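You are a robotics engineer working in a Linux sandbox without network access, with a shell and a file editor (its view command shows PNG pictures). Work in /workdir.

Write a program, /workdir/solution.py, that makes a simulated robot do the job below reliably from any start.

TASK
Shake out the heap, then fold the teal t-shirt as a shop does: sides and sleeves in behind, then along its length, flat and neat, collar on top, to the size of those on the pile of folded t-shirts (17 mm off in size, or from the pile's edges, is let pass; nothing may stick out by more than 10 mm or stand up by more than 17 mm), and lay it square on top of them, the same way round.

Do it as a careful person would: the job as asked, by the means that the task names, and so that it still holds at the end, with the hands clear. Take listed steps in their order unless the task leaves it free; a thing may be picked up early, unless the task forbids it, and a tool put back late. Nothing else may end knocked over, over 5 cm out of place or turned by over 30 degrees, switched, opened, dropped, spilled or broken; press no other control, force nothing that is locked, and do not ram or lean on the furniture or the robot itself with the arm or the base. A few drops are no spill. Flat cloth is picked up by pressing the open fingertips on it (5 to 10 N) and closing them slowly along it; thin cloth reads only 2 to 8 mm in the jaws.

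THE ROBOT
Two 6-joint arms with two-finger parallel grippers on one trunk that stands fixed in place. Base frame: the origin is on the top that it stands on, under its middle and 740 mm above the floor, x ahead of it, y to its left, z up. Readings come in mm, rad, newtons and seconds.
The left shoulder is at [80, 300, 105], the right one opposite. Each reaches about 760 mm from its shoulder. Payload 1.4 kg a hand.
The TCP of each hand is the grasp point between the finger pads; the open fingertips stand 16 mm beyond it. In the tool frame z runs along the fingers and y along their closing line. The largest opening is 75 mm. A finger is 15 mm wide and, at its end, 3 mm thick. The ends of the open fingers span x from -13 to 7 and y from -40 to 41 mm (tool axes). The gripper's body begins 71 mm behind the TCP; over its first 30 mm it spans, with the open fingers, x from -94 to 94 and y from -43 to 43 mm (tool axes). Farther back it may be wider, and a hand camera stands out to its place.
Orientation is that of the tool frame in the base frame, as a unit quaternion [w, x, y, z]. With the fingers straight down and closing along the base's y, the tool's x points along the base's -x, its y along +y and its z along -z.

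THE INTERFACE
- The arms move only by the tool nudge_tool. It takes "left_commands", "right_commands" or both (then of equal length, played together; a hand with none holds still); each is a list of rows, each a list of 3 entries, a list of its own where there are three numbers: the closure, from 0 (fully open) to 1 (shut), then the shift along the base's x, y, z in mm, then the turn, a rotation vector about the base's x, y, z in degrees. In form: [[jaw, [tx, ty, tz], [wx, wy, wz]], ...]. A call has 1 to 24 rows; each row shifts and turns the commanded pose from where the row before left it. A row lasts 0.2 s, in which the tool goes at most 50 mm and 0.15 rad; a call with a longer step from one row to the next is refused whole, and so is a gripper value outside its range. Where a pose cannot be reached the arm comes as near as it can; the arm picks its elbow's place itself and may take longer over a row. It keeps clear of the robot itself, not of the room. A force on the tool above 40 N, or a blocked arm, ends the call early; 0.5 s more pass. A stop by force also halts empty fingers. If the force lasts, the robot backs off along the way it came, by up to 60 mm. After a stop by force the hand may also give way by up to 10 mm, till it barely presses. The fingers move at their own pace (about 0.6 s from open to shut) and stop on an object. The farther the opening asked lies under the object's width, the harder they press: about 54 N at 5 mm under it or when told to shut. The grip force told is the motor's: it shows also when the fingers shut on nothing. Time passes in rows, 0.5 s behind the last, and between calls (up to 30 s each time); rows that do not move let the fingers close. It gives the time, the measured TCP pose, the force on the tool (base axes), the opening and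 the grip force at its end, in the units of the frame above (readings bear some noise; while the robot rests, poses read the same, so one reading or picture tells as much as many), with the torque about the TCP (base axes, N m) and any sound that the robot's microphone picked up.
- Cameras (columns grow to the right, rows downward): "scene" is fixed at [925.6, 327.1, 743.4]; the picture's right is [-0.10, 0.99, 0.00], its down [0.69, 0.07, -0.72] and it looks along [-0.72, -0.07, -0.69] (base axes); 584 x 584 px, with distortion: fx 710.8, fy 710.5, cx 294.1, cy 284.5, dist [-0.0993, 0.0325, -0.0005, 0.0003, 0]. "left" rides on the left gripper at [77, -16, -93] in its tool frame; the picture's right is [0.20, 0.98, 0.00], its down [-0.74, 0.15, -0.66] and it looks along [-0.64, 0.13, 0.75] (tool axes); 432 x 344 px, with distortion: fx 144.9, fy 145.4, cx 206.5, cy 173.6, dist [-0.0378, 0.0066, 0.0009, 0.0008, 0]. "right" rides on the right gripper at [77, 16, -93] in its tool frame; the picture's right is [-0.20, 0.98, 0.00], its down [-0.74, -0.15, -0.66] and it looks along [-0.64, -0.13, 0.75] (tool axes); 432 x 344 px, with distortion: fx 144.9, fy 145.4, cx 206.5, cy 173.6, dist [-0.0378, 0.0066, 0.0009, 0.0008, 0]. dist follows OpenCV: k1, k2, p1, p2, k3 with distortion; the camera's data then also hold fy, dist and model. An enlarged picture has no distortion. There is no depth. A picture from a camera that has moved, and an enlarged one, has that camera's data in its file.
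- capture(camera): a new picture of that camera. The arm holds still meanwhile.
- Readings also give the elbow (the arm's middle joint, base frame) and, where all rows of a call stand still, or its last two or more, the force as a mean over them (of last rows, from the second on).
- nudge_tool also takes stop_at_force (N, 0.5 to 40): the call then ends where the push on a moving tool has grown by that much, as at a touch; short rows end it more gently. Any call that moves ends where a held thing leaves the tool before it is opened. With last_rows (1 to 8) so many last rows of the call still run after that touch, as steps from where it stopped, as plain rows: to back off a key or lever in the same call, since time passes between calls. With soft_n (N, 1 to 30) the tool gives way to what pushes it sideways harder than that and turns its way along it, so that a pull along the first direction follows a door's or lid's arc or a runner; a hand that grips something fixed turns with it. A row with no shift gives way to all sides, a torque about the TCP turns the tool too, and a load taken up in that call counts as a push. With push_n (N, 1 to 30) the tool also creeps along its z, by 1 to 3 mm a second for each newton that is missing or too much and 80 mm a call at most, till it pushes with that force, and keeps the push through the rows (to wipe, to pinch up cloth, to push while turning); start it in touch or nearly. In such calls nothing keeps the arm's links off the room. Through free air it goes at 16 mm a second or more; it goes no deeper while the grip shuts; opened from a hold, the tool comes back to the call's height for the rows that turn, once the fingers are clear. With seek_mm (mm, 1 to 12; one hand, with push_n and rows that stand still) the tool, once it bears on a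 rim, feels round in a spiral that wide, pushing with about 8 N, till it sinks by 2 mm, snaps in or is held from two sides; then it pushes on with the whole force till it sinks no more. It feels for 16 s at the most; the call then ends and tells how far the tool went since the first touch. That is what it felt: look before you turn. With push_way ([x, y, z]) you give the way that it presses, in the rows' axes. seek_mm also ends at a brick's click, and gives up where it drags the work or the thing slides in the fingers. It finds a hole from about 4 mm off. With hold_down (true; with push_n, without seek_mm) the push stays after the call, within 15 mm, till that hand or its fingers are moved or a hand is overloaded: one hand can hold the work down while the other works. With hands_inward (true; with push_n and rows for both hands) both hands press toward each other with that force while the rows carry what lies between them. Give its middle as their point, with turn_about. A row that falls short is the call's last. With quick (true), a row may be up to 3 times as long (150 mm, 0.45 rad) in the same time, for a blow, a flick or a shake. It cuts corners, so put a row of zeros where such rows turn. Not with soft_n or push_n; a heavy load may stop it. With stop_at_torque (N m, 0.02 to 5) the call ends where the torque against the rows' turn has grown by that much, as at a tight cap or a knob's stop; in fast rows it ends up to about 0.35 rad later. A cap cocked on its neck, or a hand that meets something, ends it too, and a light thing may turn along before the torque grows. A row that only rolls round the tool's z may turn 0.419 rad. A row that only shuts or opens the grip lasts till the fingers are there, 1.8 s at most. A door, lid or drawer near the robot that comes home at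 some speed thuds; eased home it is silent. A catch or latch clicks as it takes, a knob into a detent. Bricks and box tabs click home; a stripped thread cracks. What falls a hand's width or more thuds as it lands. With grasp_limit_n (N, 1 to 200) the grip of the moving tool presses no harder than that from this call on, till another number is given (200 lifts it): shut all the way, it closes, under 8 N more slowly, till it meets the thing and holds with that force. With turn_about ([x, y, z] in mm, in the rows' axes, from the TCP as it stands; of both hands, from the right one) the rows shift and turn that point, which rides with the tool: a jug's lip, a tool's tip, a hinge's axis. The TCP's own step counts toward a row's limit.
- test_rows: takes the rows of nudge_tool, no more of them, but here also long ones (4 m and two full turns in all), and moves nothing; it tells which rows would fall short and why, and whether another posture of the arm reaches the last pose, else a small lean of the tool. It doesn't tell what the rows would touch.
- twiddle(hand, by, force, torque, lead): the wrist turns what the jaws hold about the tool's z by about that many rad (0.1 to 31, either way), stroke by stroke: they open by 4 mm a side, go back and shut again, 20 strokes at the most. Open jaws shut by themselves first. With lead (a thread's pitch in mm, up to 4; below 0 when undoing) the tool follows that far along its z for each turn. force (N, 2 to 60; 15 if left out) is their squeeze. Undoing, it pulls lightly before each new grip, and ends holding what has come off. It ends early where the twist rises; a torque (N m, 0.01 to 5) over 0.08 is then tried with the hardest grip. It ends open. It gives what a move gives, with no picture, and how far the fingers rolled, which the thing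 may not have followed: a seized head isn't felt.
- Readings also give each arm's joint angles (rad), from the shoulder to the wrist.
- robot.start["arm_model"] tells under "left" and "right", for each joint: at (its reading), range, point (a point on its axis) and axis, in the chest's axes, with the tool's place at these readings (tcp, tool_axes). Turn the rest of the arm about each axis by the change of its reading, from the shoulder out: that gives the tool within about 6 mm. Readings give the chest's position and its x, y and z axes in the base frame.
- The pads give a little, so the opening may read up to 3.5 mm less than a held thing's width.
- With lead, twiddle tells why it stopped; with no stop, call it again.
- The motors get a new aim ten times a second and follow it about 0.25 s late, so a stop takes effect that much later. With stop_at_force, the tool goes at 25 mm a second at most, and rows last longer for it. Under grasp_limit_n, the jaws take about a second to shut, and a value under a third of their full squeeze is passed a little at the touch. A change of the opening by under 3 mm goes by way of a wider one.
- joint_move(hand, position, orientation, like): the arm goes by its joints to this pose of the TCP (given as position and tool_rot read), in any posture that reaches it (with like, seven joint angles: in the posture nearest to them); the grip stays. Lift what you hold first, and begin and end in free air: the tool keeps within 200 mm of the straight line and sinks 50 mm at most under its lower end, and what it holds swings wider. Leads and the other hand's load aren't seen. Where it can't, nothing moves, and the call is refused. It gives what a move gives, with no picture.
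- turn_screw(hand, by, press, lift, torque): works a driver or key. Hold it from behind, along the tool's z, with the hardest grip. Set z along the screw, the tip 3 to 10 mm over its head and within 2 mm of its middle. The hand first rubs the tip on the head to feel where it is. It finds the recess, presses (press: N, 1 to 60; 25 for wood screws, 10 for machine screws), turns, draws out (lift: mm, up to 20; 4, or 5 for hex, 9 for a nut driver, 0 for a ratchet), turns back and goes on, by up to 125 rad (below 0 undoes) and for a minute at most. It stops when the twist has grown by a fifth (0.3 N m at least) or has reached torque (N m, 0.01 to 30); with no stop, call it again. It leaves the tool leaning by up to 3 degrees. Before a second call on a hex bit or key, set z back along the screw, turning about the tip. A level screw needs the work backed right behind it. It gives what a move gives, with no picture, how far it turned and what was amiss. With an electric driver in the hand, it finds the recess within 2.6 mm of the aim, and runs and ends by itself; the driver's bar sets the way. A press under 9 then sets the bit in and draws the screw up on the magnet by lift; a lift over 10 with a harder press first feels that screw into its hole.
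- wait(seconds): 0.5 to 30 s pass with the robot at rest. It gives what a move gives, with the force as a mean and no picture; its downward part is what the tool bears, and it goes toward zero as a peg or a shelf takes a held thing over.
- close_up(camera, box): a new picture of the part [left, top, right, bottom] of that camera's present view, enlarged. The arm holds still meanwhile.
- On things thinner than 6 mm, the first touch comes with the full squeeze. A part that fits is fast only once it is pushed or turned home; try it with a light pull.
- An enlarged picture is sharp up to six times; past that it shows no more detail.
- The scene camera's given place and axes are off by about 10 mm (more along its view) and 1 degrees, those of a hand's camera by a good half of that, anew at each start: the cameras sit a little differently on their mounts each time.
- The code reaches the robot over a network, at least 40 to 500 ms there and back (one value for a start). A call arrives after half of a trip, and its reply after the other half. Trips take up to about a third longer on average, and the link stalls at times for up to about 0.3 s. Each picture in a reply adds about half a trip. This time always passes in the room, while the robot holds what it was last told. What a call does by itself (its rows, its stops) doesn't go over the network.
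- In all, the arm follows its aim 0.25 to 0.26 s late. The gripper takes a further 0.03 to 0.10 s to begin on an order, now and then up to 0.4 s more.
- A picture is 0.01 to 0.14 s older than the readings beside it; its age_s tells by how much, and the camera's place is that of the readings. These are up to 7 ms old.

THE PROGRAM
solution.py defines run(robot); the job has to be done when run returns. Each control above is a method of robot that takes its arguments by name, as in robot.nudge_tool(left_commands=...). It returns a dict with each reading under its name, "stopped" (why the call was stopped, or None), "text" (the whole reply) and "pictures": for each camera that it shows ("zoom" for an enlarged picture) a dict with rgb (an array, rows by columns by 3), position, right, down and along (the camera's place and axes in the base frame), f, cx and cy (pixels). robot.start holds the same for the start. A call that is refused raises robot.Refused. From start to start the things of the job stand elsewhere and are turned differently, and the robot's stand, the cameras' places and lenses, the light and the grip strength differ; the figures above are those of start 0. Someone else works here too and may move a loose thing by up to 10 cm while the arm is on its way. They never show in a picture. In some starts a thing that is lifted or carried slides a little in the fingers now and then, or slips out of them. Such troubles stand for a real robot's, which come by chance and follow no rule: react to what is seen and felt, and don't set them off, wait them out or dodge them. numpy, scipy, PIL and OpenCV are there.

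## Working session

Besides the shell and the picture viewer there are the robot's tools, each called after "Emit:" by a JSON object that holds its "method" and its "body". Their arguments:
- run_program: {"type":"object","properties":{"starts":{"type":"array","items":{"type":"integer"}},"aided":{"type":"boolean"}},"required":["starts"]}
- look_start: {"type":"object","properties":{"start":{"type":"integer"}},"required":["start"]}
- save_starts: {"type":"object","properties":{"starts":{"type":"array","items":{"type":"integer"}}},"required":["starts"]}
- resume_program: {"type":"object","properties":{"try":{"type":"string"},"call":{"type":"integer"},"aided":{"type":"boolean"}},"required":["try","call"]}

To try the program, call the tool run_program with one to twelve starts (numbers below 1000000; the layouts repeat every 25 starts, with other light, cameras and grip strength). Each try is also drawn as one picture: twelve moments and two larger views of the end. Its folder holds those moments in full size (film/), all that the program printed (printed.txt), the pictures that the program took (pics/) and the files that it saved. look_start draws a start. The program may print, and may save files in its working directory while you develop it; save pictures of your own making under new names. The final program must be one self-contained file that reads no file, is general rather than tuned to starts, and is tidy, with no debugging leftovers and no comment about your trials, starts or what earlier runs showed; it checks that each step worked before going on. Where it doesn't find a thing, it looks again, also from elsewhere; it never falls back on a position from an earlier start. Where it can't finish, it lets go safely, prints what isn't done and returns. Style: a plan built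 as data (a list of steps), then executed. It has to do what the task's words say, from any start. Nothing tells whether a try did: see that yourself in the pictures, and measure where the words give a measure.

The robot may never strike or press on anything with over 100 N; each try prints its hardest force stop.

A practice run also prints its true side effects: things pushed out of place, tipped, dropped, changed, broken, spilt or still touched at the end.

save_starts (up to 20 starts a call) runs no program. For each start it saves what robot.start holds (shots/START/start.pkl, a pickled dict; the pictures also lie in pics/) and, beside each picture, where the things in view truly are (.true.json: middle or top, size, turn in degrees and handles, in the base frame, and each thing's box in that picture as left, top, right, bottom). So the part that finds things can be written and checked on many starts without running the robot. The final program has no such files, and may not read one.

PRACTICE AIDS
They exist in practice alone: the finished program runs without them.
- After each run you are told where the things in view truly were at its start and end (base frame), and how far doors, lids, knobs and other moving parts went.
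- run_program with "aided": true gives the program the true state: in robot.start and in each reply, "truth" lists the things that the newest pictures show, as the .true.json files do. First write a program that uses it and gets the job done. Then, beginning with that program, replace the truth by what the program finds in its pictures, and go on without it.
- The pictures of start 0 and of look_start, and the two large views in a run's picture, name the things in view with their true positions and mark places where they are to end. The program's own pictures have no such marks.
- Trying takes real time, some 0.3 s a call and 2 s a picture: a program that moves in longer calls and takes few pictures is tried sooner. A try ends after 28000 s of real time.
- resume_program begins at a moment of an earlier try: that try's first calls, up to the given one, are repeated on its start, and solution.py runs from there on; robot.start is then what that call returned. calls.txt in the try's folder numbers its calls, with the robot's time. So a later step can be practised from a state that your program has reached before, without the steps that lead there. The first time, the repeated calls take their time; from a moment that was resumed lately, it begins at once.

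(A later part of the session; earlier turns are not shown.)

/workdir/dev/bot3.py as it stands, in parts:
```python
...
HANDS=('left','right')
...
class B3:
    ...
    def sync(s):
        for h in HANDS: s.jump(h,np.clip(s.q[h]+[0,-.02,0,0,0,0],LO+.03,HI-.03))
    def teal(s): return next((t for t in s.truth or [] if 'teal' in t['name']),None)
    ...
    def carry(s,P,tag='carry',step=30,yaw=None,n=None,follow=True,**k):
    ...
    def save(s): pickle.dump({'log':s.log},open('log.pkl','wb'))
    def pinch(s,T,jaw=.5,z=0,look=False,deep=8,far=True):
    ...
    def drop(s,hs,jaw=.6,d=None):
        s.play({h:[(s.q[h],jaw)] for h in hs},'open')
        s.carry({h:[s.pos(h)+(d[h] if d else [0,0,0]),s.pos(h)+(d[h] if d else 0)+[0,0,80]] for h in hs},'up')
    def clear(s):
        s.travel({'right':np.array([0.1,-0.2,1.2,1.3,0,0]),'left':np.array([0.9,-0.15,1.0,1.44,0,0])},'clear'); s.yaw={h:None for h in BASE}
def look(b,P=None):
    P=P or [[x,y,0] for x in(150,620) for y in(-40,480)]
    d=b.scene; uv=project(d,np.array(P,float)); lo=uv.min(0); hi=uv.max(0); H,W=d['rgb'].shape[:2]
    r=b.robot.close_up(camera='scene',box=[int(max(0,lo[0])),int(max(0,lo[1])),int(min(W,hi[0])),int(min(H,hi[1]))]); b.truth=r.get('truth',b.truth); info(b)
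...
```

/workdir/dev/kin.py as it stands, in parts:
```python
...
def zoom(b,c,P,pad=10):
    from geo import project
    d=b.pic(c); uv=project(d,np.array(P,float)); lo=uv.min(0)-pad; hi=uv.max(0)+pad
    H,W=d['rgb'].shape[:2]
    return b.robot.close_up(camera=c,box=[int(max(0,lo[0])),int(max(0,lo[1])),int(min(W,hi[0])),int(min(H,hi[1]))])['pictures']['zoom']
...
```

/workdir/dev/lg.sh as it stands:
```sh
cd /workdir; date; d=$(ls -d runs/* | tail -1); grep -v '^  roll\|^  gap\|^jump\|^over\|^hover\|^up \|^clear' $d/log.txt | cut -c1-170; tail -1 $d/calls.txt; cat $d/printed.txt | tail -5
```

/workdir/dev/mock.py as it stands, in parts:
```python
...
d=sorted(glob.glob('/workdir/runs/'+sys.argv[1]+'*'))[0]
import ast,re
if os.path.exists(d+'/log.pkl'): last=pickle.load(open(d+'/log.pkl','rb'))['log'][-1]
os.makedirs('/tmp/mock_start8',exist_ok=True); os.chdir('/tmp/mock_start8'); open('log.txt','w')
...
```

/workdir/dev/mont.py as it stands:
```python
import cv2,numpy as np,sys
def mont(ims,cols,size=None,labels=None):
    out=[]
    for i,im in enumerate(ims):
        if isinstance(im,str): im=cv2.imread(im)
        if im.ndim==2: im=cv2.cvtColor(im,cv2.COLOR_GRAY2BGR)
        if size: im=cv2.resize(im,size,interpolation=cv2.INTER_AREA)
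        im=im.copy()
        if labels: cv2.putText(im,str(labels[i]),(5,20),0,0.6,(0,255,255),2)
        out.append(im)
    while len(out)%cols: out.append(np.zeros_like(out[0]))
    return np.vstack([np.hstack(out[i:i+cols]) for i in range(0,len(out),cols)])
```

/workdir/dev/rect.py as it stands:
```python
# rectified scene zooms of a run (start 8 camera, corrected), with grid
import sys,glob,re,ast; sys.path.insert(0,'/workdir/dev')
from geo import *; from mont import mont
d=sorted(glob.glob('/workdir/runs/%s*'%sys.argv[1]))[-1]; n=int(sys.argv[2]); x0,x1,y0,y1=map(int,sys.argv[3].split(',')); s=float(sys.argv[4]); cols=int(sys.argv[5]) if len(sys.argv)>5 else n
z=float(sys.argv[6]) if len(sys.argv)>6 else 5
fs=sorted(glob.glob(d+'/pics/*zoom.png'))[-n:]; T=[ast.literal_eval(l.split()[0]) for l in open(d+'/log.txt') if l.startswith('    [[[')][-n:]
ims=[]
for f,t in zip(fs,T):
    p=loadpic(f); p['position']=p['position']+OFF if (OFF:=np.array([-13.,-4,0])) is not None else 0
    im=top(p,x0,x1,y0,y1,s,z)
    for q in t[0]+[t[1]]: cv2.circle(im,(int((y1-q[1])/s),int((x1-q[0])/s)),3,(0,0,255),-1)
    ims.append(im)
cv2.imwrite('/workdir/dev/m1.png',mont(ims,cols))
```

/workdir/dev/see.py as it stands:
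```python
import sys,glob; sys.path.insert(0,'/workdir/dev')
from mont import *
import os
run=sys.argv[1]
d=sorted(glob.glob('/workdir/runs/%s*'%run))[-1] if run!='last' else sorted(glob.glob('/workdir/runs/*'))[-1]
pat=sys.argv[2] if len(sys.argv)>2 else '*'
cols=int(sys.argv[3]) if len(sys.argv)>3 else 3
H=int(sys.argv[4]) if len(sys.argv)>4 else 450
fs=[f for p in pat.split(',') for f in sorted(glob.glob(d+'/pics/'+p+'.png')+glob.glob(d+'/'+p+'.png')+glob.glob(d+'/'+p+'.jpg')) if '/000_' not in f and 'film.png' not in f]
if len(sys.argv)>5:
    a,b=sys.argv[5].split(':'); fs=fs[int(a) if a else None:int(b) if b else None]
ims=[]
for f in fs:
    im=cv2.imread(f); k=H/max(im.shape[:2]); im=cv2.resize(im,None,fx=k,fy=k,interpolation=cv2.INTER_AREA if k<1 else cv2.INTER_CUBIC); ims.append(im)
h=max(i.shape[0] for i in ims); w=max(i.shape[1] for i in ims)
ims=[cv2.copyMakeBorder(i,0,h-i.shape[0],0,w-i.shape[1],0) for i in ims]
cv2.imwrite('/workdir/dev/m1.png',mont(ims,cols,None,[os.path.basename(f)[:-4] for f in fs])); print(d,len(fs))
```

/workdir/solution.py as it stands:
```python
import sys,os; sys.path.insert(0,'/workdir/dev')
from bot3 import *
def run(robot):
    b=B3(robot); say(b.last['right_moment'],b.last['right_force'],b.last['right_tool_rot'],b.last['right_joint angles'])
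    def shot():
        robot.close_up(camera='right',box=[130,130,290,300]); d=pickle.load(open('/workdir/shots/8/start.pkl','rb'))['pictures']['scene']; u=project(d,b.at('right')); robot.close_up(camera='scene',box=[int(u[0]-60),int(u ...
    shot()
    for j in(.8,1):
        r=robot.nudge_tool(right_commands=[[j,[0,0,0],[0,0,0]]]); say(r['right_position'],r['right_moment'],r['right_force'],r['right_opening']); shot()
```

View /workdir/dev/m1.png

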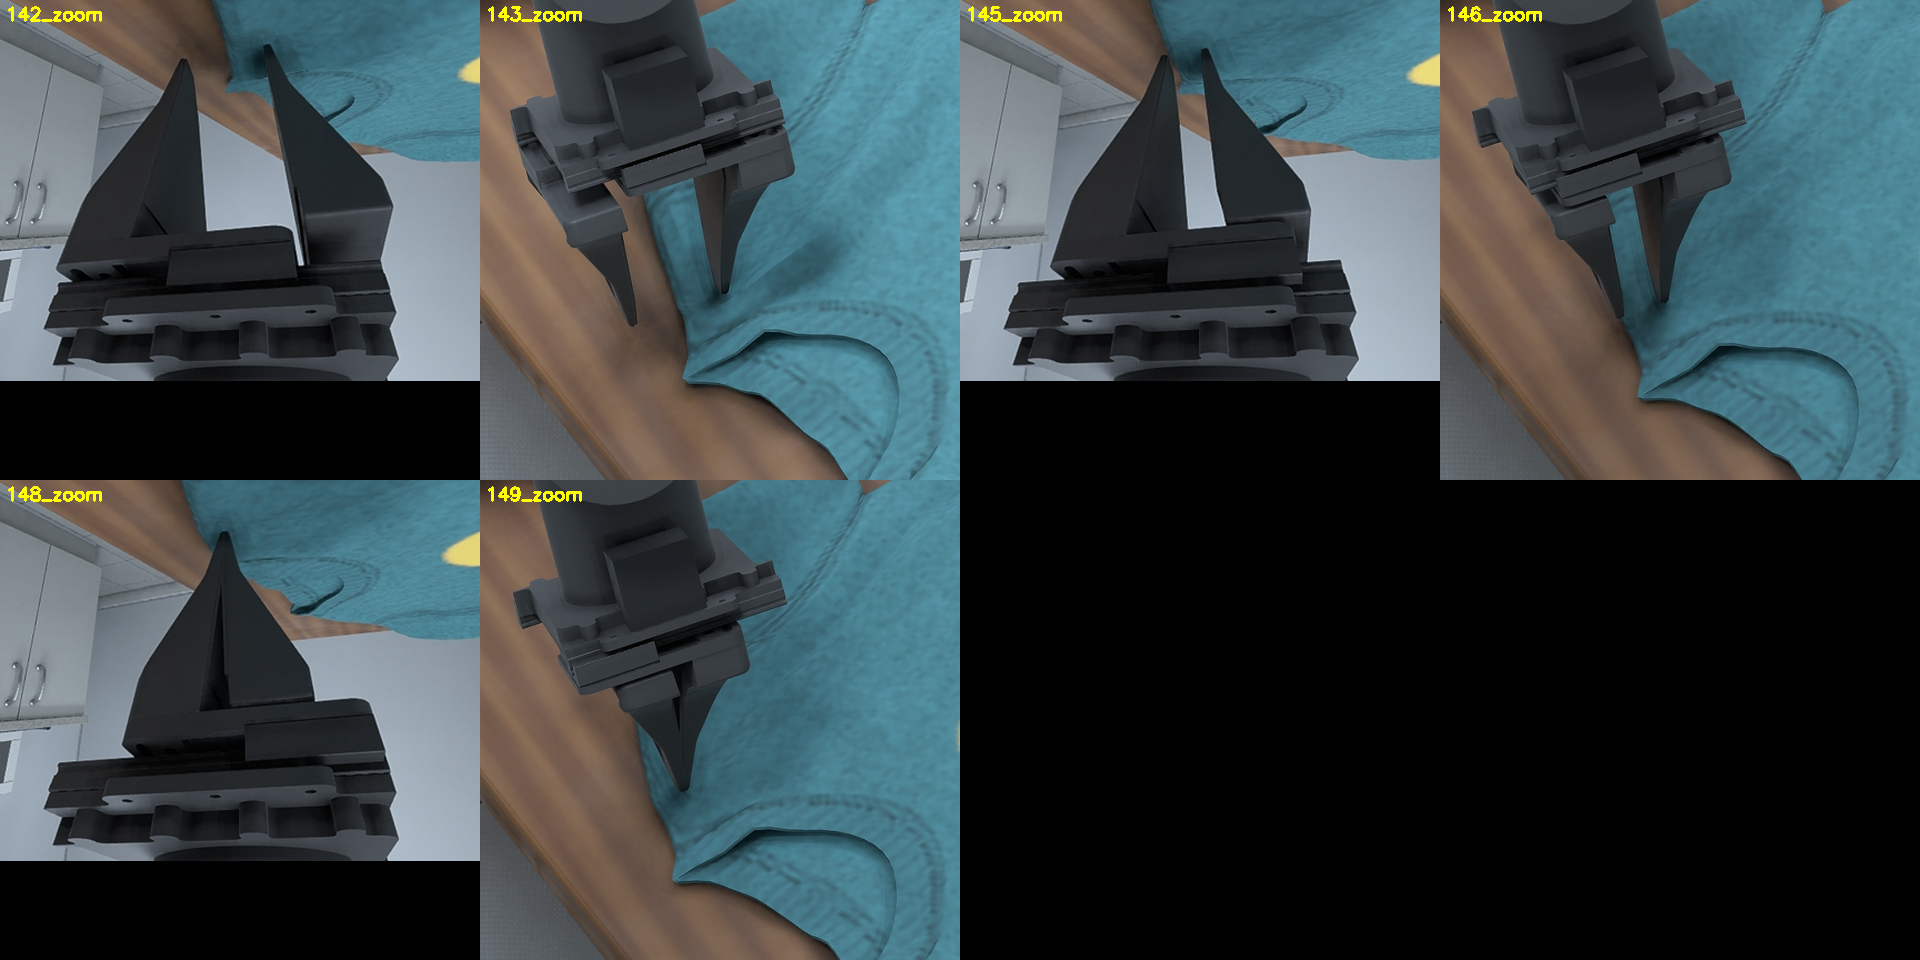

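```bash
cd /workdir; cat runs/026_start8/solution.py; cut -c1-120 runs/026_start8/log.txt | grep -v '^    '
```

```text
import sys,os; sys.path.insert(0,'/workdir/dev')
from bot3 import *
def trial(b,xy,yaw,jaw,deep,side=0,anchor=0,slow=1):
    h='left'; R=ori(yaw,0)@rx(math.radians(side)); y=R[:,1].copy(); y[2]=0
    at=lambda z,s=0:ik(h,np.r_[xy,z]+y*s,R)
    e=abs(math.sin(math.radians(side)))*(37.5*(1-jaw)+3)
    say('TRIAL',xy,yaw,jaw,deep,side,anchor,slow)
    b.play({h:[(at(68),jaw)]},'over')
    b.play({h:[at(z+e) for z in np.r_[45,32,np.linspace(25,deep,2+int((25-deep)/6))]]},'down')
    if side or anchor or slow>1: b.play({h:[(at(deep+e*(1-t),anchor*t),jaw+(1-jaw)*t) for t in np.arange(1,slow+1)/slow]},'close')
    else: b.play({h:[(b.q[h],1)]},'close')
    b.play({h:[at(z,anchor) for z in(30,50,65)]},'lift'); info(b)
    look(b,[[xy[0]+i,xy[1]+j,z] for i in(-70,70) for j in(-90,90) for z in(0,90)])
    b.play({h:[at(40),at(24),(at(24),.5),(at(24),.5),(at(24),.5),at(50),at(68)]},'up')
def run(robot):
    b=B3(robot); b.scene=pickle.load(open('/workdir/shots/8/start.pkl','rb'))['pictures']['scene']; b.sync()
    b.jump('left',ik('left',[360,190,100],ori(0,0)))
    trial(b,[362,190],0,.5,-8)
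    trial(b,[345,25],-90,.5,8)
    trial(b,[490,235],-90,.5,-5)
    trial(b,[355,350],0,.5,-8)
    trial(b,[490,330],-90,.4,6,side=15,slow=4)
    trial(b,[338,110],-90,.4,6,side=-15,slow=4)
    b.save()
jump t=253.7 r1 | l 228,514,388 e 2,3,-3 F 2,0,1 op 38.1  
jump t=254.7 r1 | r 342,-267,359 e 3,1,-2 F 1,1,1 op 37.3  
jump t=256.4 r3 | l 359,190,107 e -1,0,7 F 0,0,0 op 38.1  
TRIAL [362, 190] 0 0.5 -8 0 0 1
over t=257.6 r1 | l 363,189,66 e 1,-1,-3 F 0,1,1 op 38.1  
down t=260.1 r11 | l 362,189,19 e 0,-1,27 F 0,1,19 op 37.7  
close t=266.0 r45 | l 362,189,18 e 0,-1,26 F 0,0,19 op 3.6  
lift t=267.6 r14 | l 367,190,62 e 5,0,-3 F 0,0,-2 op 3.3  
up t=270.4 r17 | l 368,188,67 e 6,-2,-1 F 0,0,-1 op 37.2  
TRIAL [345, 25] -90 0.5 8 0 0 1
over t=273.4 r3 | l 342,23,71 e -3,-2,3 F -4,3,-1 op 37.2  
down t=275.4 r7 | l 344,23,23 e -1,-2,15 F 0,-1,10 op 37.3  
close t=277.1 r12 | l 347,24,22 e 2,-1,14 F 0,-2,11 op 3.3  
lift t=278.6 r10 | l 347,22,64 e 2,-3,-2 F -1,0,-1 op 2.4  
up t=281.3 r15 | l 347,22,65 e 2,-3,-3 F 0,1,-1 op 37.6  
TRIAL [490, 235] -90 0.5 -5 0 0 1
over t=283.2 r2 | l 490,238,74 e 0,4,6 F -3,1,-2 op 37.6  
down t=286.0 r12 | l 491,235,18 e 1,0,23 F 1,-3,14 op 37.8  
close t=287.1 r11 | l 491,236,18 e 1,1,23 F -1,0,12 op 3.5  
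lift t=288.5 r10 | l 492,234,64 e 2,-1,-1 F -1,0,0 op 3.4  
up t=291.2 r13 | l 494,233,64 e 4,-2,-4 F -1,1,-2 op 37.5  
TRIAL [355, 350] 0 0.5 -8 0 0 1
over t=294.2 r3 | l 356,350,66 e 1,0,-2 F 3,1,0 op 37.5  
down t=296.7 r12 | l 354,350,18 e 0,0,26 F -1,0,21 op 37.5  
close t=298.9 r17 | l 355,346,18 e 0,-4,26 F 1,0,21 op 4.8  
lift t=300.4 r12 | l 357,352,61 e 2,2,-4 F -1,-1,-2 op 4.7  
up t=303.1 r14 | l 361,351,64 e 6,1,-4 F 0,1,0 op 37.6  
TRIAL [490, 330] -90 0.4 6 15 0 4
over t=306.1 r2 | l 569,325,64 e 79,-5,-4 F -4,0,-1 op 44.7  
down t=308.2 r9 | l 520,328,19 e 30,-2,6 F 6,0,6 op 44.8  
close t=309.8 r6 | l 519,328,16 e 29,-2,10 F 5,-1,6 op 0.0  
lift t=311.1 r2 | l 560,327,64 e 70,-3,0 F -4,0,0 op 0.0  
up t=314.0 r10 | l 564,327,68 e 74,-3,0 F -4,1,0 op 38.1  
TRIAL [338, 110] -90 0.4 6 -15 0 4
over t=316.5 r5 | l 336,109,64 e -2,-1,-4 F 2,-1,0 op 45.0  
down t=318.6 r8 | l 340,108,25 e 2,-2,12 F -2,0,11 op 45.0  
close t=320.7 r14 | l 343,106,19 e 5,-4,13 F -3,0,10 op 2.4  
lift t=322.1 r9 | l 342,107,62 e 4,-3,-3 F 0,0,-3 op 2.5  
up t=324.8 r15 | l 341,105,66 e 3,-5,-2 F 0,1,0 op 37.5  
```

```bash
cd /workdir; cp runs/029_start8/solution.py solution.py; sed -i "s/(N-w\*92-d\*10)/(N-w*94-d*34)/" solution.py; python dev/mock.py 028 1
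```

```text
    [[[387,422,9],[187,185,2],[441,-34,1],[636,221,1]],[617,
mock ok
```

Emit:
{"method": "resume_program", "body": {"try": "028_start8", "call": 99, "aided": true}}

```text
start 8: the program ran to its end; ended at 249 s after 14 calls; force stops 0; side effects: none; picture: runs/031_start8/film.png
truly, at the start (base frame, mm): teal t-shirt middle [490.0, 146.0, 32.0], its own corners (two of the hem, then the upper outer ends) [[430.0, 198.0, 1.0], [488.0, 154.0, 1.0], [455.0, 42.0, 1.0], [505.0, 239.0, 1.0]], the middle of its top edge [533.0, 71.0, 5.0], 20% lying open; folded orange t-shirt middle [278.0, -161.0, 31.0], turned 44.0 degrees; folded blue t-shirt middle [270.0, -155.0, 10.0], turned 42.0 degrees; lid middle [212.0, 622.0, 126.0], turned 45.0 degrees; pickle crock middle [212.0, 622.0, 61.0], turned 45.0 degrees; stone mortar middle [99.0, 523.0, 45.0], turned 45.0 degrees
truly, at the end (base frame, mm): teal t-shirt middle [448.0, 118.0, 8.0], its own corners (two of the hem, then the upper outer ends) [[231.0, 214.0, 2.0], [322.0, 307.0, 18.0], [502.0, 8.0, 9.0], [427.0, -32.0, 1.0]], the middle of its top edge [603.0, 11.0, 7.0], 68% lying open; lid middle [212.0, 622.0, 126.0], turned 45.0 degrees; folded orange t-shirt middle [278.0, -161.0, 31.0], turned 44.0 degrees; pickle crock middle [212.0, 622.0, 61.0], turned 45.0 degrees; stone mortar middle [99.0, 523.0, 45.0], turned 45.0 degrees; folded blue t-shirt middle [270.0, -155.0, 10.0], turned 42.0 degrees
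```

```bash
cd /workdir; sh dev/lg.sh; python dev/see.py last '*zoom' 2 640 -2:
```

```text
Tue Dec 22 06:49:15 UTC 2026
{'left': array([238.65690627, 226.93012806]), 'right': array([531.77738917, -12.24085186])}
  stance {'left': array([-39.,   0.]), 'right': array([31., 27.])}
down t=223.1 r14 | l 238,227,19 e -1,0,9 F 0,0,11 op 33.7 | r 535,-8,25 e 4,4,16 F 1,0,4 op 33.7  
close t=228.8 r47 | l 239,227,19 e 0,0,9 F 1,-1,15 op 5.7 | r 536,-7,24 e 5,5,16 F 0,1,5 op 2.0  
lift t=232.3 r31 | l 240,226,372 e -4,-3,2 F 0,1,-1 op 2.5 | r 520,-44,370 e 0,2,0 F 1,2,1 op 2.0  
    [[[252,243,136],[231,216,331],[461,-18,217],[515,51,47]],[542,-46,276],[[540,-62,234],[566,-34,343],[252,243,136],[231,216,331]]] 0.19 380.0
lay t=238.4 r34 | l 331,311,74 e -26,-32,48 F 0,-2,1 op 2.2 | r 595,37,76 e -38,-30,50 F -5,-3,-1 op 2.0  
lay t=239.7 r9 | l 358,342,26 e 1,-1,1 F -1,0,0 op 2.2 | r 625,68,32 e -8,1,6 F 0,0,2 op 2.0  
open t=241.0 r9 | l 361,342,26 e 4,-1,0 F -1,0,0 op 37.1 | r 628,71,30 e -5,4,4 F -2,-1,0 op 37.2  
    [[[231,214,2],[322,307,18],[502,8,9],[427,-32,1]],[603,11,7],[[447,-79,7],[657,52,2],[366,353,12],[206,196,2]]] 0.68 34.0
113 248.4 s close_up
/workdir/runs/031_start8 2
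```

View /workdir/dev/m1.png

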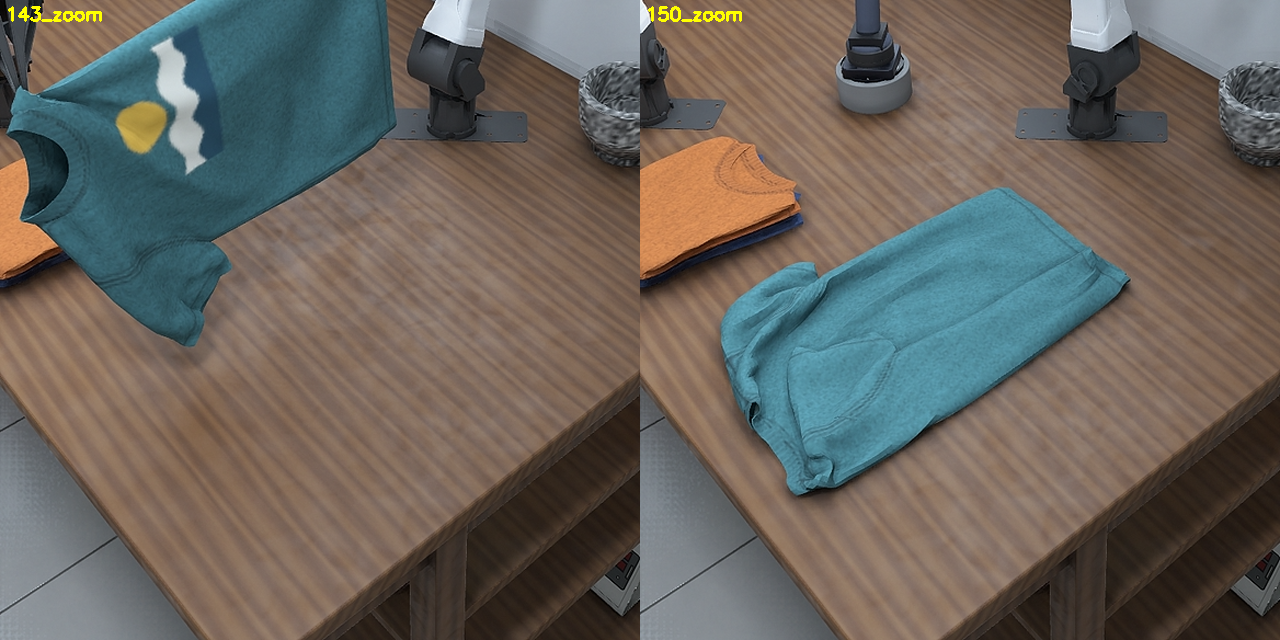

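```bash
cd /workdir; sed -i 's/\[-13.,-4,0\]/[8.,24,0]/' dev/rect.py; python dev/rect.py 031 1 150,720,-140,400 0.6 1; python - <<'E'
import cv2,glob,numpy as np
im=cv2.imread('/workdir/dev/m1.png')
fs=sorted(glob.glob('/workdir/runs/031_start8/film/*')); print(fs)
E
```

```text
['/workdir/runs/031_start8/film/00_211s.png', '/workdir/runs/031_start8/film/01_211s.png', '/workdir/runs/031_start8/film/02_223s.png', '/workdir/runs/031_start8/film/03_223s.png', '/workdir/runs/031_start8/film/04_223s.png', '/workdir/runs/031_start8/film/05_223s.png', '/workdir/runs/031_start8/film/06_238s.png', '/workdir/runs/031_start8/film/07_238s.png', '/workdir/runs/031_start8/film/08_238s.png', '/workdir/runs/031_start8/film/09_238s.png', '/workdir/runs/031_start8/film/10_249s.png', '/workdir/runs/031_start8/film/11_249s.png']
```

View /workdir/dev/m1.png

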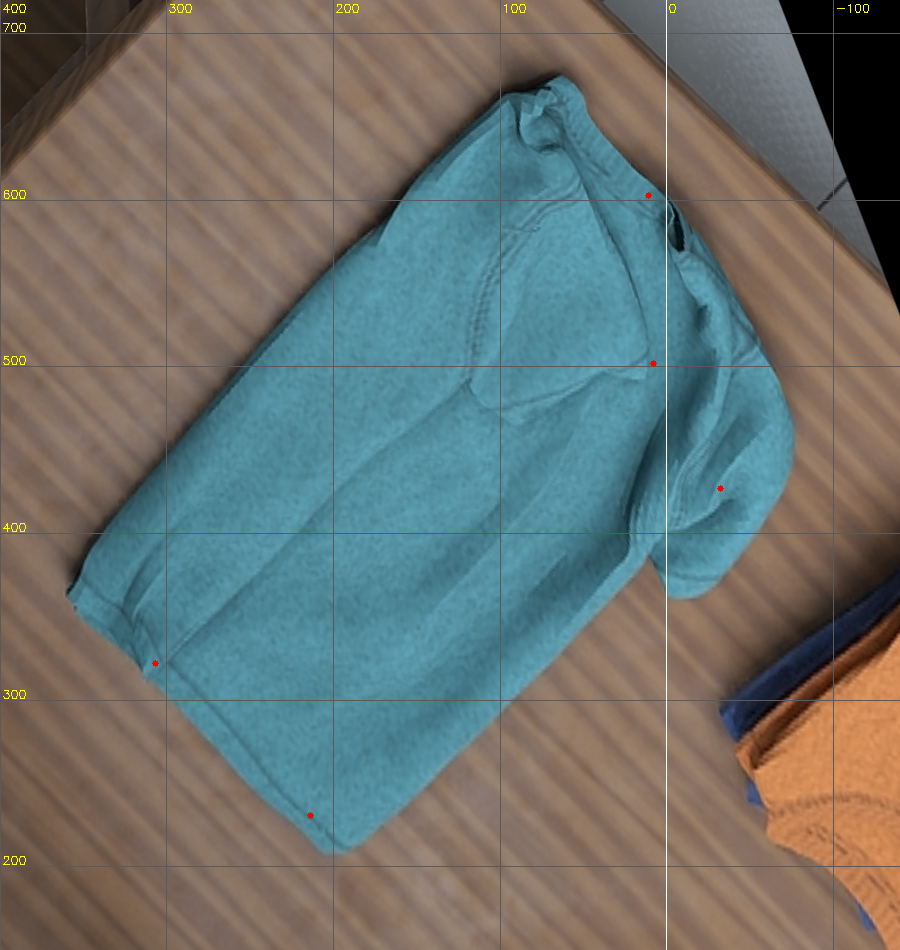

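```bash
cd /workdir; grep -n . runs/031_start8/calls.txt | tail -14 | cut -d: -f2; cat > solution.py <<'E'
import sys,os; sys.path.insert(0,'/workdir/dev')
from bot3 import *
Z=np.array([0,0,1.]); BOX=[[x,y,0] for x in(130,660) for y in(-110,480)]
def frame(deg): a=math.radians(deg); d=np.array([math.cos(a),math.sin(a),0]); return d,np.array([-d[1],d[0],0])
def run(robot):
    b=B3(robot); b.scene=pickle.load(open('/workdir/shots/8/start.pkl','rb'))['pictures']['scene']
    import ast
    L=[l for l in pickle.load(open('/workdir/runs/031_start8/log.pkl','rb'))['log'] if l['tag']=='lift'][-1]; b.q=dict(L['q']); b.cmd=dict(L['cmd']); b.jaw={h:1. for h in HANDS}; b.yaw={'left':-44,'right':26}
    k=195; S={'left':-1,'right':1}
    def at(h,x,y,a,z): return np.array([x,y,z])+frame(a)[0]*S[h]*k
    b.carry({h:[at(h,300,25,-45,390),at(h,225,-45,-45,385)] for h in HANDS},'back')
    b.carry({h:[at(h,300,35,-45,310),at(h,465,235,-50,70),at(h,498,266,-50,26)] for h in HANDS},'lay',n=23)
    b.drop(HANDS,jaw=.5); b.clear(); look(b,BOX); b.save()
E
python dev/mock.py 031 30
```

```text
100 212.6 s joint_move
101 213.6 s joint_move
102 219.4 s nudge_tool
103 220.9 s nudge_tool
104 223.1 s nudge_tool
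105 228.8 s nudge_tool
106 232.3 s nudge_tool
107 232.6 s close_up
108 238.4 s nudge_tool
109 239.7 s nudge_tool
110 241.0 s nudge_tool
111 242.8 s nudge_tool
112 248.2 s nudge_tool
113 248.4 s close_upTraceback (most recent call last):
  File "/workdir/dev/mock.py", line 29, in <module>
    runpy.run_path('/workdir/solution.py')['run'](Mock(last)); print('mock ok'); os.system('cut -c1-60 log.txt | tail -n '+(sys.argv[2] if len(sys.argv)>2 else '1'))
    ~~~~~~~~~~~~~~~~~~~~~~~~~~~~~~~~~~~~~~~~~~~~~^^^^^^^^^^^^
  File "/workdir/solution.py", line 11, in run
    b.carry({h:[at(h,300,25,-45,390),at(h,225,-45,-45,385)] for h in HANDS},'back')
    ~~~~~~~^^^^^^^^^^^^^^^^^^^^^^^^^^^^^^^^^^^^^^^^^^^^^^^^^^^^^^^^^^^^^^^^^^^^^^^^
  File "/workdir/dev/bot3.py", line 137, in carry
    return s.play(paths,tag,**k)
           ~~~~~~^^^^^^^^^^^^^^^
  File "/workdir/dev/bot3.py", line 108, in play
    t=time.time(); r=s.robot.nudge_tool(**args,**k); s.note(r,paths,tag,t)
                     ~~~~~~~~~~~~~~~~~~^^^^^^^^^^^^
  File "/workdir/dev/mock.py", line 20, in nudge_tool
    return s.out()
           ~~~~~^^
  File "/workdir/dev/mock.py", line 11, in out
    p,R=s.p[h]; q=ik(h,p,R); assert margin(q)>-.2,(h,p); p=p.copy(); p[2]=max(p[2],18); q2=ik(h,p,R); q=q if q2 is None else q2
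                                    ^^^^^^^^^^^^^
AssertionError: ('left', array([ 72.39915546, 377.95186384, 393.59916897]))
```

```bash
cd /workdir; sed -i "s|last=pickle.load(open(d+'/log.pkl','rb'))\['log'\]\[-1\]|last=[l for l in pickle.load(open(d+'/log.pkl','rb'))['log'] if l['tag']==os.environ.get('TAG',l['tag'])][-1]|" dev/mock.py; TAG=lift python dev/mock.py 031 30
```

```text
Traceback (most recent call last):
  File "/workdir/dev/mock.py", line 29, in <module>
    runpy.run_path('/workdir/solution.py')['run'](Mock(last)); print('mock ok'); os.system('cut -c1-60 log.txt | tail -n '+(sys.argv[2] if len(sys.argv)>2 else '1'))
    ~~~~~~~~~~~~~~~~~~~~~~~~~~~~~~~~~~~~~~~~~~~~~^^^^^^^^^^^^
  File "/workdir/solution.py", line 12, in run
    b.carry({h:[at(h,300,35,-45,310),at(h,465,235,-50,70),at(h,498,266,-50,26)] for h in HANDS},'lay',n=23)
    ~~~~~~~^^^^^^^^^^^^^^^^^^^^^^^^^^^^^^^^^^^^^^^^^^^^^^^^^^^^^^^^^^^^^^^^^^^^^^^^^^^^^^^^^^^^^^^^^^^^^^^^
  File "/workdir/dev/bot3.py", line 137, in carry
    return s.play(paths,tag,**k)
           ~~~~~~^^^^^^^^^^^^^^^
  File "/workdir/dev/bot3.py", line 108, in play
    t=time.time(); r=s.robot.nudge_tool(**args,**k); s.note(r,paths,tag,t)
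                     ~~~~~~~~~~~~~~~~~~^^^^^^^^^^^^
  File "/workdir/dev/mock.py", line 20, in nudge_tool
    return s.out()
           ~~~~~^^
  File "/workdir/dev/mock.py", line 11, in out
    p,R=s.p[h]; q=ik(h,p,R); assert margin(q)>-.2,(h,p); p=p.copy(); p[2]=max(p[2],18); q2=ik(h,p,R); q=q if q2 is None else q2
                                    ^^^^^^^^^^^^^
AssertionError: ('right', array([620.66704842, 133.61500345,  11.93766894]))
```

Emit:
{"method": "resume_program", "body": {"try": "031_start8", "call": 107, "aided": true}}

```text
start 8: the program ran to its end; ended at 249 s after 6 calls; force stops 0; side effects: none; picture: runs/032_start8/film.png
truly, at the start (base frame, mm): teal t-shirt middle [490.0, 146.0, 32.0], its own corners (two of the hem, then the upper outer ends) [[430.0, 198.0, 1.0], [488.0, 154.0, 1.0], [455.0, 42.0, 1.0], [505.0, 239.0, 1.0]], the middle of its top edge [533.0, 71.0, 5.0], 20% lying open; folded orange t-shirt middle [278.0, -161.0, 31.0], turned 44.0 degrees; folded blue t-shirt middle [270.0, -155.0, 10.0], turned 42.0 degrees; lid middle [212.0, 622.0, 126.0], turned 45.0 degrees; pickle crock middle [212.0, 622.0, 61.0], turned 45.0 degrees; stone mortar middle [99.0, 523.0, 45.0], turned 45.0 degrees
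truly, at the end (base frame, mm): teal t-shirt middle [448.0, 186.0, 7.0], its own corners (two of the hem, then the upper outer ends) [[238.0, 290.0, 2.0], [337.0, 389.0, 18.0], [481.0, 82.0, 5.0], [387.0, -24.0, 10.0]], the middle of its top edge [592.0, 65.0, 8.0], 70% lying open; lid middle [212.0, 622.0, 126.0], turned 45.0 degrees; folded orange t-shirt middle [278.0, -161.0, 31.0], turned 44.0 degrees; pickle crock middle [212.0, 622.0, 61.0], turned 45.0 degrees; stone mortar middle [99.0, 523.0, 45.0], turned 45.0 degrees; folded blue t-shirt middle [270.0, -155.0, 10.0], turned 42.0 degrees
```

```bash
cd /workdir; sh dev/lg.sh; python dev/rect.py 032 1 150,720,-140,460 0.7 1
```

```text
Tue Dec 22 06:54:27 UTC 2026
back t=235.5 r14 | l 95,91,383 e 8,-2,-2 F 2,0,-3 op 2.1 | r 360,-183,386 e -3,0,1 F 0,1,2 op 2.1  
lay t=240.8 r28 | l 373,413,29 e 0,-2,3 F -2,-2,0 op 1.9 | r 621,126,45 e -2,9,19 F -4,-3,2 op 2.1  
open t=242.2 r8 | l 376,414,27 e 4,-1,1 F -2,-1,0 op 37.0 | r 621,127,38 e -2,10,12 F -2,-2,1 op 37.0  
    [[[238,290,2],[337,389,18],[481,82,5],[387,-24,10]],[592,65,8],[[652,104,2],[383,426,10],[214,275,7],[377,-24,6]]] 0.7 32.0
113 249.3 s close_up
```

View /workdir/dev/m1.png

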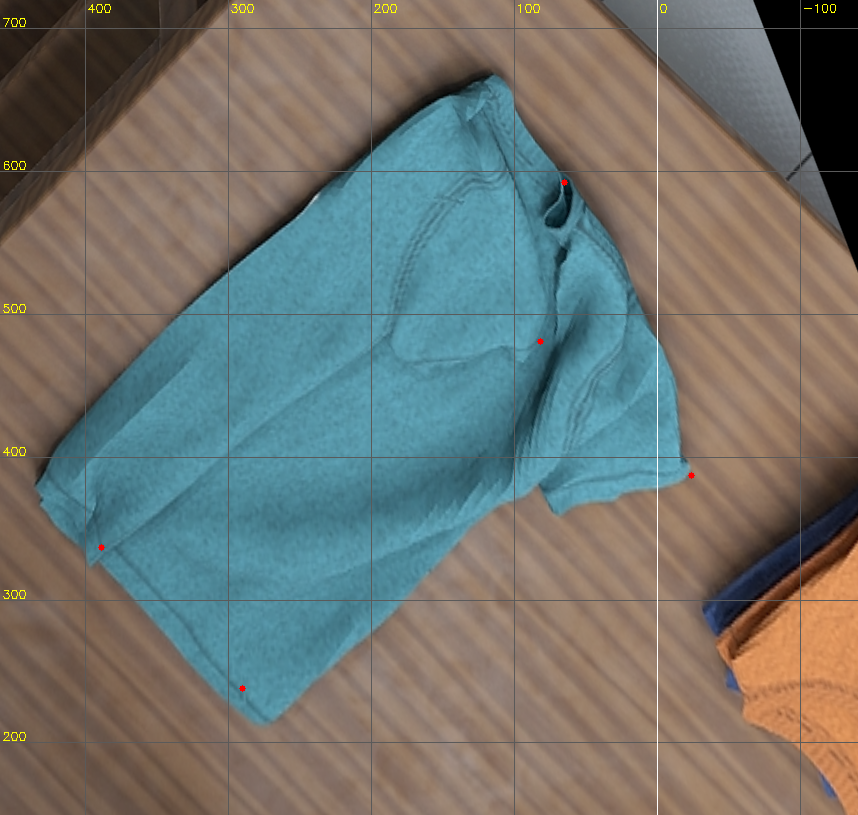

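```bash
cd /workdir; cat > solution.py <<'E'
import sys,os; sys.path.insert(0,'/workdir/dev')
from bot3 import *
Z=np.array([0,0,1.]); BOX=[[x,y,0] for x in(130,660) for y in(-110,480)]
def frame(deg): a=math.radians(deg); d=np.array([math.cos(a),math.sin(a),0]); return d,np.array([-d[1],d[0],0])
def arc(p,q,top,end=26):
    p=np.r_[p[:2],0]; q=np.r_[q[:2],0]
    return [p+(q-p)*(1-math.cos(t))/2+Z*(end+top*math.sin(t)) for t in np.linspace(0,math.pi,9)[1:]]
def run(robot):
    b=B3(robot); b.scene=pickle.load(open('/workdir/shots/8/start.pkl','rb'))['pictures']['scene']; b.sync()
    H=np.array([287,303.5,0]); N=np.array([617,40,0.]); a=math.degrees(math.atan2(*(N-H)[1::-1])); d,w=frame(a); at=lambda s,t:H+d*s+w*t
    if not b.pinch({'left':(at(310,172)[:2],None)},jaw=.55): return
    b.carry({'left':arc(at(310,172),at(310,22),65)},'fold',step=18); b.drop(['left'],jaw=.5); b.clear(); look(b,BOX)
    C=np.array(b.teal()['own_corners'],float); p=C[0]-w*20+d*10
    if not b.pinch({'left':(p[:2],a)},jaw=.55): return
    b.carry({'left':arc(p,at(10,58),38)},'fold',step=14); b.drop(['left'],jaw=.5); b.clear(); look(b,BOX)
    P={'left':at(10,-133),'right':at(300,-180)}
    if not b.pinch({'left':(P['left'][:2],a),'right':(P['right'][:2],None)},jaw=.55): return
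    b.carry({'left':arc(P['left'],at(10,-58),38),'right':arc(P['right'],at(300,-14),70,32)},'fold',step=18,follow=False); b.drop(HANDS,jaw=.5); b.clear(); look(b,BOX); b.save()
E
python dev/mock.py 028 1
```

```text
    [[[387,422,9],[187,185,2],[441,-34,1],[636,221,1]],[617,
mock ok
```

Emit:
{"method": "resume_program", "body": {"try": "028_start8", "call": 99, "aided": true}}

```text
start 8: the program ran to its end; ended at 277 s after 29 calls; force stops 0; side effects: none; picture: runs/033_start8/film.png
truly, at the start (base frame, mm): teal t-shirt middle [490.0, 146.0, 32.0], its own corners (two of the hem, then the upper outer ends) [[430.0, 198.0, 1.0], [488.0, 154.0, 1.0], [455.0, 42.0, 1.0], [505.0, 239.0, 1.0]], the middle of its top edge [533.0, 71.0, 5.0], 20% lying open; folded orange t-shirt middle [278.0, -161.0, 31.0], turned 44.0 degrees; folded blue t-shirt middle [270.0, -155.0, 10.0], turned 42.0 degrees; lid middle [212.0, 622.0, 126.0], turned 45.0 degrees; pickle crock middle [212.0, 622.0, 61.0], turned 45.0 degrees; stone mortar middle [99.0, 523.0, 45.0], turned 45.0 degrees
truly, at the end (base frame, mm): teal t-shirt middle [468.0, 178.0, 11.0], its own corners (two of the hem, then the upper outer ends) [[310.0, 341.0, 18.0], [257.0, 256.0, 9.0], [553.0, 114.0, 13.0], [538.0, 173.0, 15.0]], the middle of its top edge [626.0, 59.0, 2.0], 44% lying open; lid middle [212.0, 622.0, 126.0], turned 45.0 degrees; folded orange t-shirt middle [278.0, -161.0, 31.0], turned 44.0 degrees; pickle crock middle [212.0, 622.0, 61.0], turned 45.0 degrees; stone mortar middle [99.0, 523.0, 45.0], turned 45.0 degrees; folded blue t-shirt middle [270.0, -155.0, 10.0], turned 42.0 degrees
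```

```bash
cd /workdir; sh dev/lg.sh; python dev/rect.py 033 3 150,720,-120,460 0.95 3
```

```text
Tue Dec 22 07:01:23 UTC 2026
  stance {'left': array([-6., 33.])}
down t=222.2 r9 | l 647,242,17 e 10,-2,12 F 4,-1,6 op 33.4  
close t=224.3 r20 | l 649,241,18 e 13,-3,13 F 2,-2,5 op 4.4  
fold t=228.0 r28 | l 544,126,34 e 1,-2,8 F -5,3,1 op 4.4  
open t=229.1 r10 | l 543,126,32 e 0,-2,7 F -5,2,-1 op 37.2  
    [[[422,401,11],[205,188,2],[443,-33,1],[543,151,19]],[634,50,2],[[662,101,2],[422,401,11],[205,188,2],[457,-71,7]]] 0.71 40.0
  stance {'left': array([-39.,   0.])}
down t=242.8 r10 | l 419,379,17 e 2,-1,11 F 0,0,10 op 33.2  
close t=243.9 r9 | l 421,381,17 e 3,1,11 F 0,-1,8 op 2.7  
fold t=246.9 r21 | l 330,343,24 e -1,1,-2 F 1,1,2 op 2.5  
open t=248.0 r9 | l 332,342,23 e 0,-1,-3 F 2,1,2 op 37.7  
    [[[321,358,19],[202,194,2],[443,-31,1],[539,166,15]],[632,59,2],[[457,-67,9],[657,109,4],[357,387,14],[202,194,2]]] 0.69 39.0
  stance {'left': array([-39.,   0.]), 'right': array([38.,  3.])}
down t=263.0 r13 | l 211,193,19 e -1,0,9 F -1,-1,11 op 33.6 | r 406,-26,20 e -3,-2,13 F 1,1,8 op 33.7  
close t=265.6 r25 | l 215,197,19 e 3,3,9 F 0,0,15 op 2.3 | r 405,-25,20 e -4,0,12 F -1,0,5 op 4.1  
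fold t=269.3 r40 | l 259,252,26 e 0,0,0 F -1,-1,2 op 2.0 | r 505,107,32 e -8,2,0 F 1,0,0 op 3.6  
open t=270.4 r14 | l 261,252,24 e 3,0,-2 F 0,0,1 op 37.3 | r 510,110,30 e -3,5,-2 F 2,2,3 op 37.5  
    [[[310,341,18],[257,256,9],[553,114,13],[538,173,15]],[626,59,2],[[607,10,9],[654,108,3],[342,379,14],[239,215,13]]] 0.44 43.0
128 276.5 s close_up
```

View /workdir/dev/m1.png

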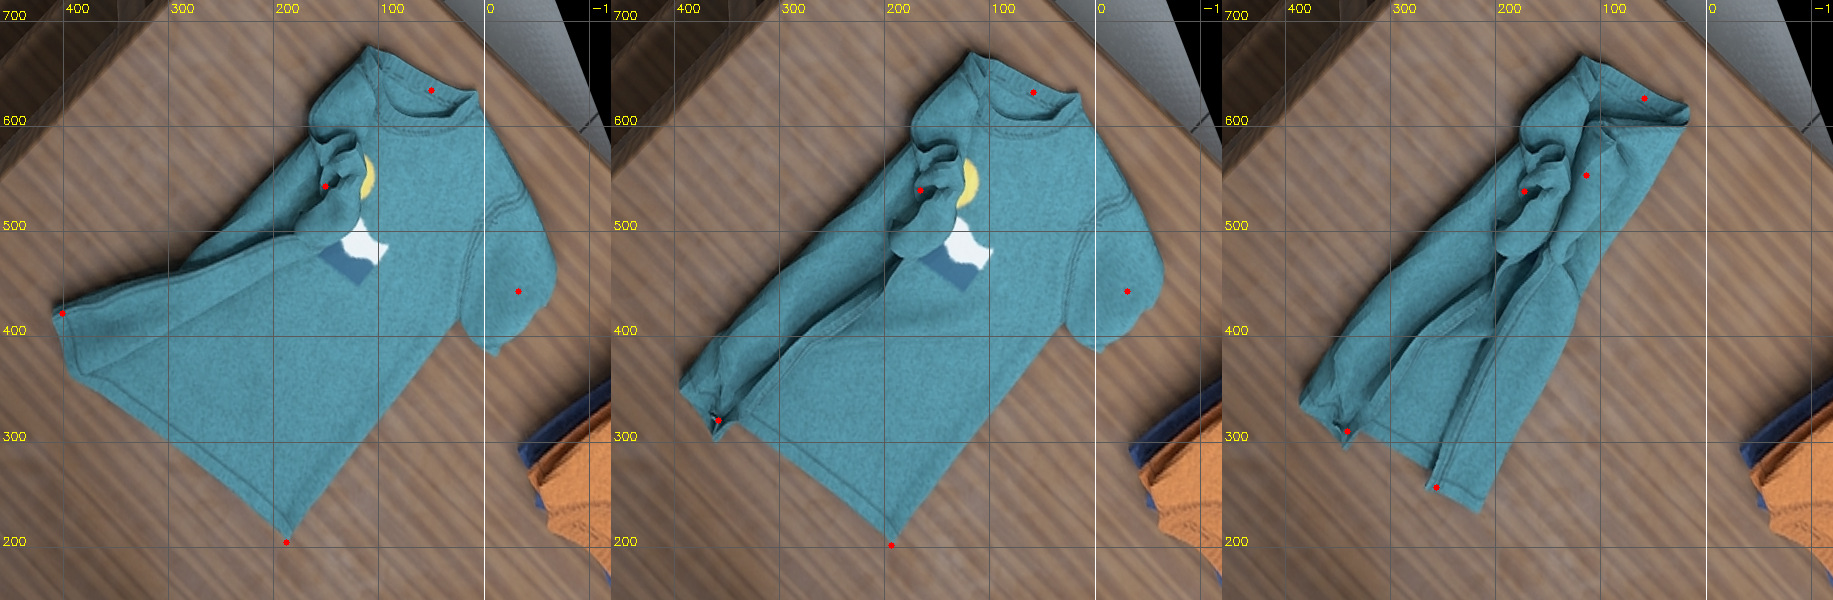

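```bash
cd /workdir; tail -12 runs/025_start8/solution.py; ls runs/025_start8/pics runs/022_start8/pics | grep png | tr '\n' ' '; python - <<'E'
import cv2,glob,numpy as np,sys
sys.path.insert(0,'dev')
from mont import mont
ims=[];L=[]
for r,n in [('022',4),('025',4)]:
  for f in sorted(glob.glob(f'runs/{r}_start8/pics/*zoom.png'))[-n:]:
    im=cv2.imread(f); k=480/max(im.shape[:2]); im=cv2.resize(im,None,fx=k,fy=k,interpolation=cv2.INTER_AREA)
    ims.append(cv2.copyMakeBorder(im,0,480-im.shape[0],0,480-im.shape[1],0)); L.append(r+f[-13:-9])
cv2.imwrite('dev/m1.png',mont(ims,4,None,L))
E
```

```text
    P={'left':np.array([492,232.]),'right':np.array([329,224.])}
    if not b.pinch({'left':(P['left'],-60),'right':(P['right'],60)},jaw=.35,look=True): raise SystemExit
    u=np.array([-.03,1,0]); G={h:np.r_[P[h],0] for h in P}
    b.carry({h:[G[h]+u*10+Z*120,G[h]+Z*230-u*50,G[h]+Z*290-u*140] for h in P},'lift',step=20); look(b)
    c=np.array([278,-161,42.]); a=math.radians(44); w=np.array([math.cos(a),math.sin(a),0]); u=np.array([-w[1],w[0],0]); S={'left':1,'right':-1}
    at=lambda h,s,z:c+w*S[h]*84+u*s+Z*z
    b.carry({h:[at(h,125,265)] for h in P},'move',step=25,yaw={'left':-40,'right':80})
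    box=[[x,y,z] for x in(130,430) for y in(-320,50) for z in (0,200)]; look(b,box)
    b.carry({h:[at(h,125,225),at(h,-65,60),at(h,-93,30)] for h in P},'lay',step=15); look(b,box)
    b.drop(HANDS,jaw=.5); b.play({'left':[np.array([0.3,-0.15,1.0,1.44,0,0])],'right':[np.array([0.18,-0.31,1.07,1.44,-0.2,1.95])]}); look(b,box)
    zoom(b,'right',[c+w*i*140+u*j*160 for i in(-1,1) for j in(-1,1)]); say(b.teal())
    b.save()
165_zoom.png 174_zoom.png 177_zoom.png 179_zoom.png 183_zoom.png 184_right.png 185_zoom.png 166_zoom.png 171_left.png 172_right.png 177_zoom.png 179_zoom.png 182_zoom.png 186_zoom.png 187_right.png 188_zoom.png 
```

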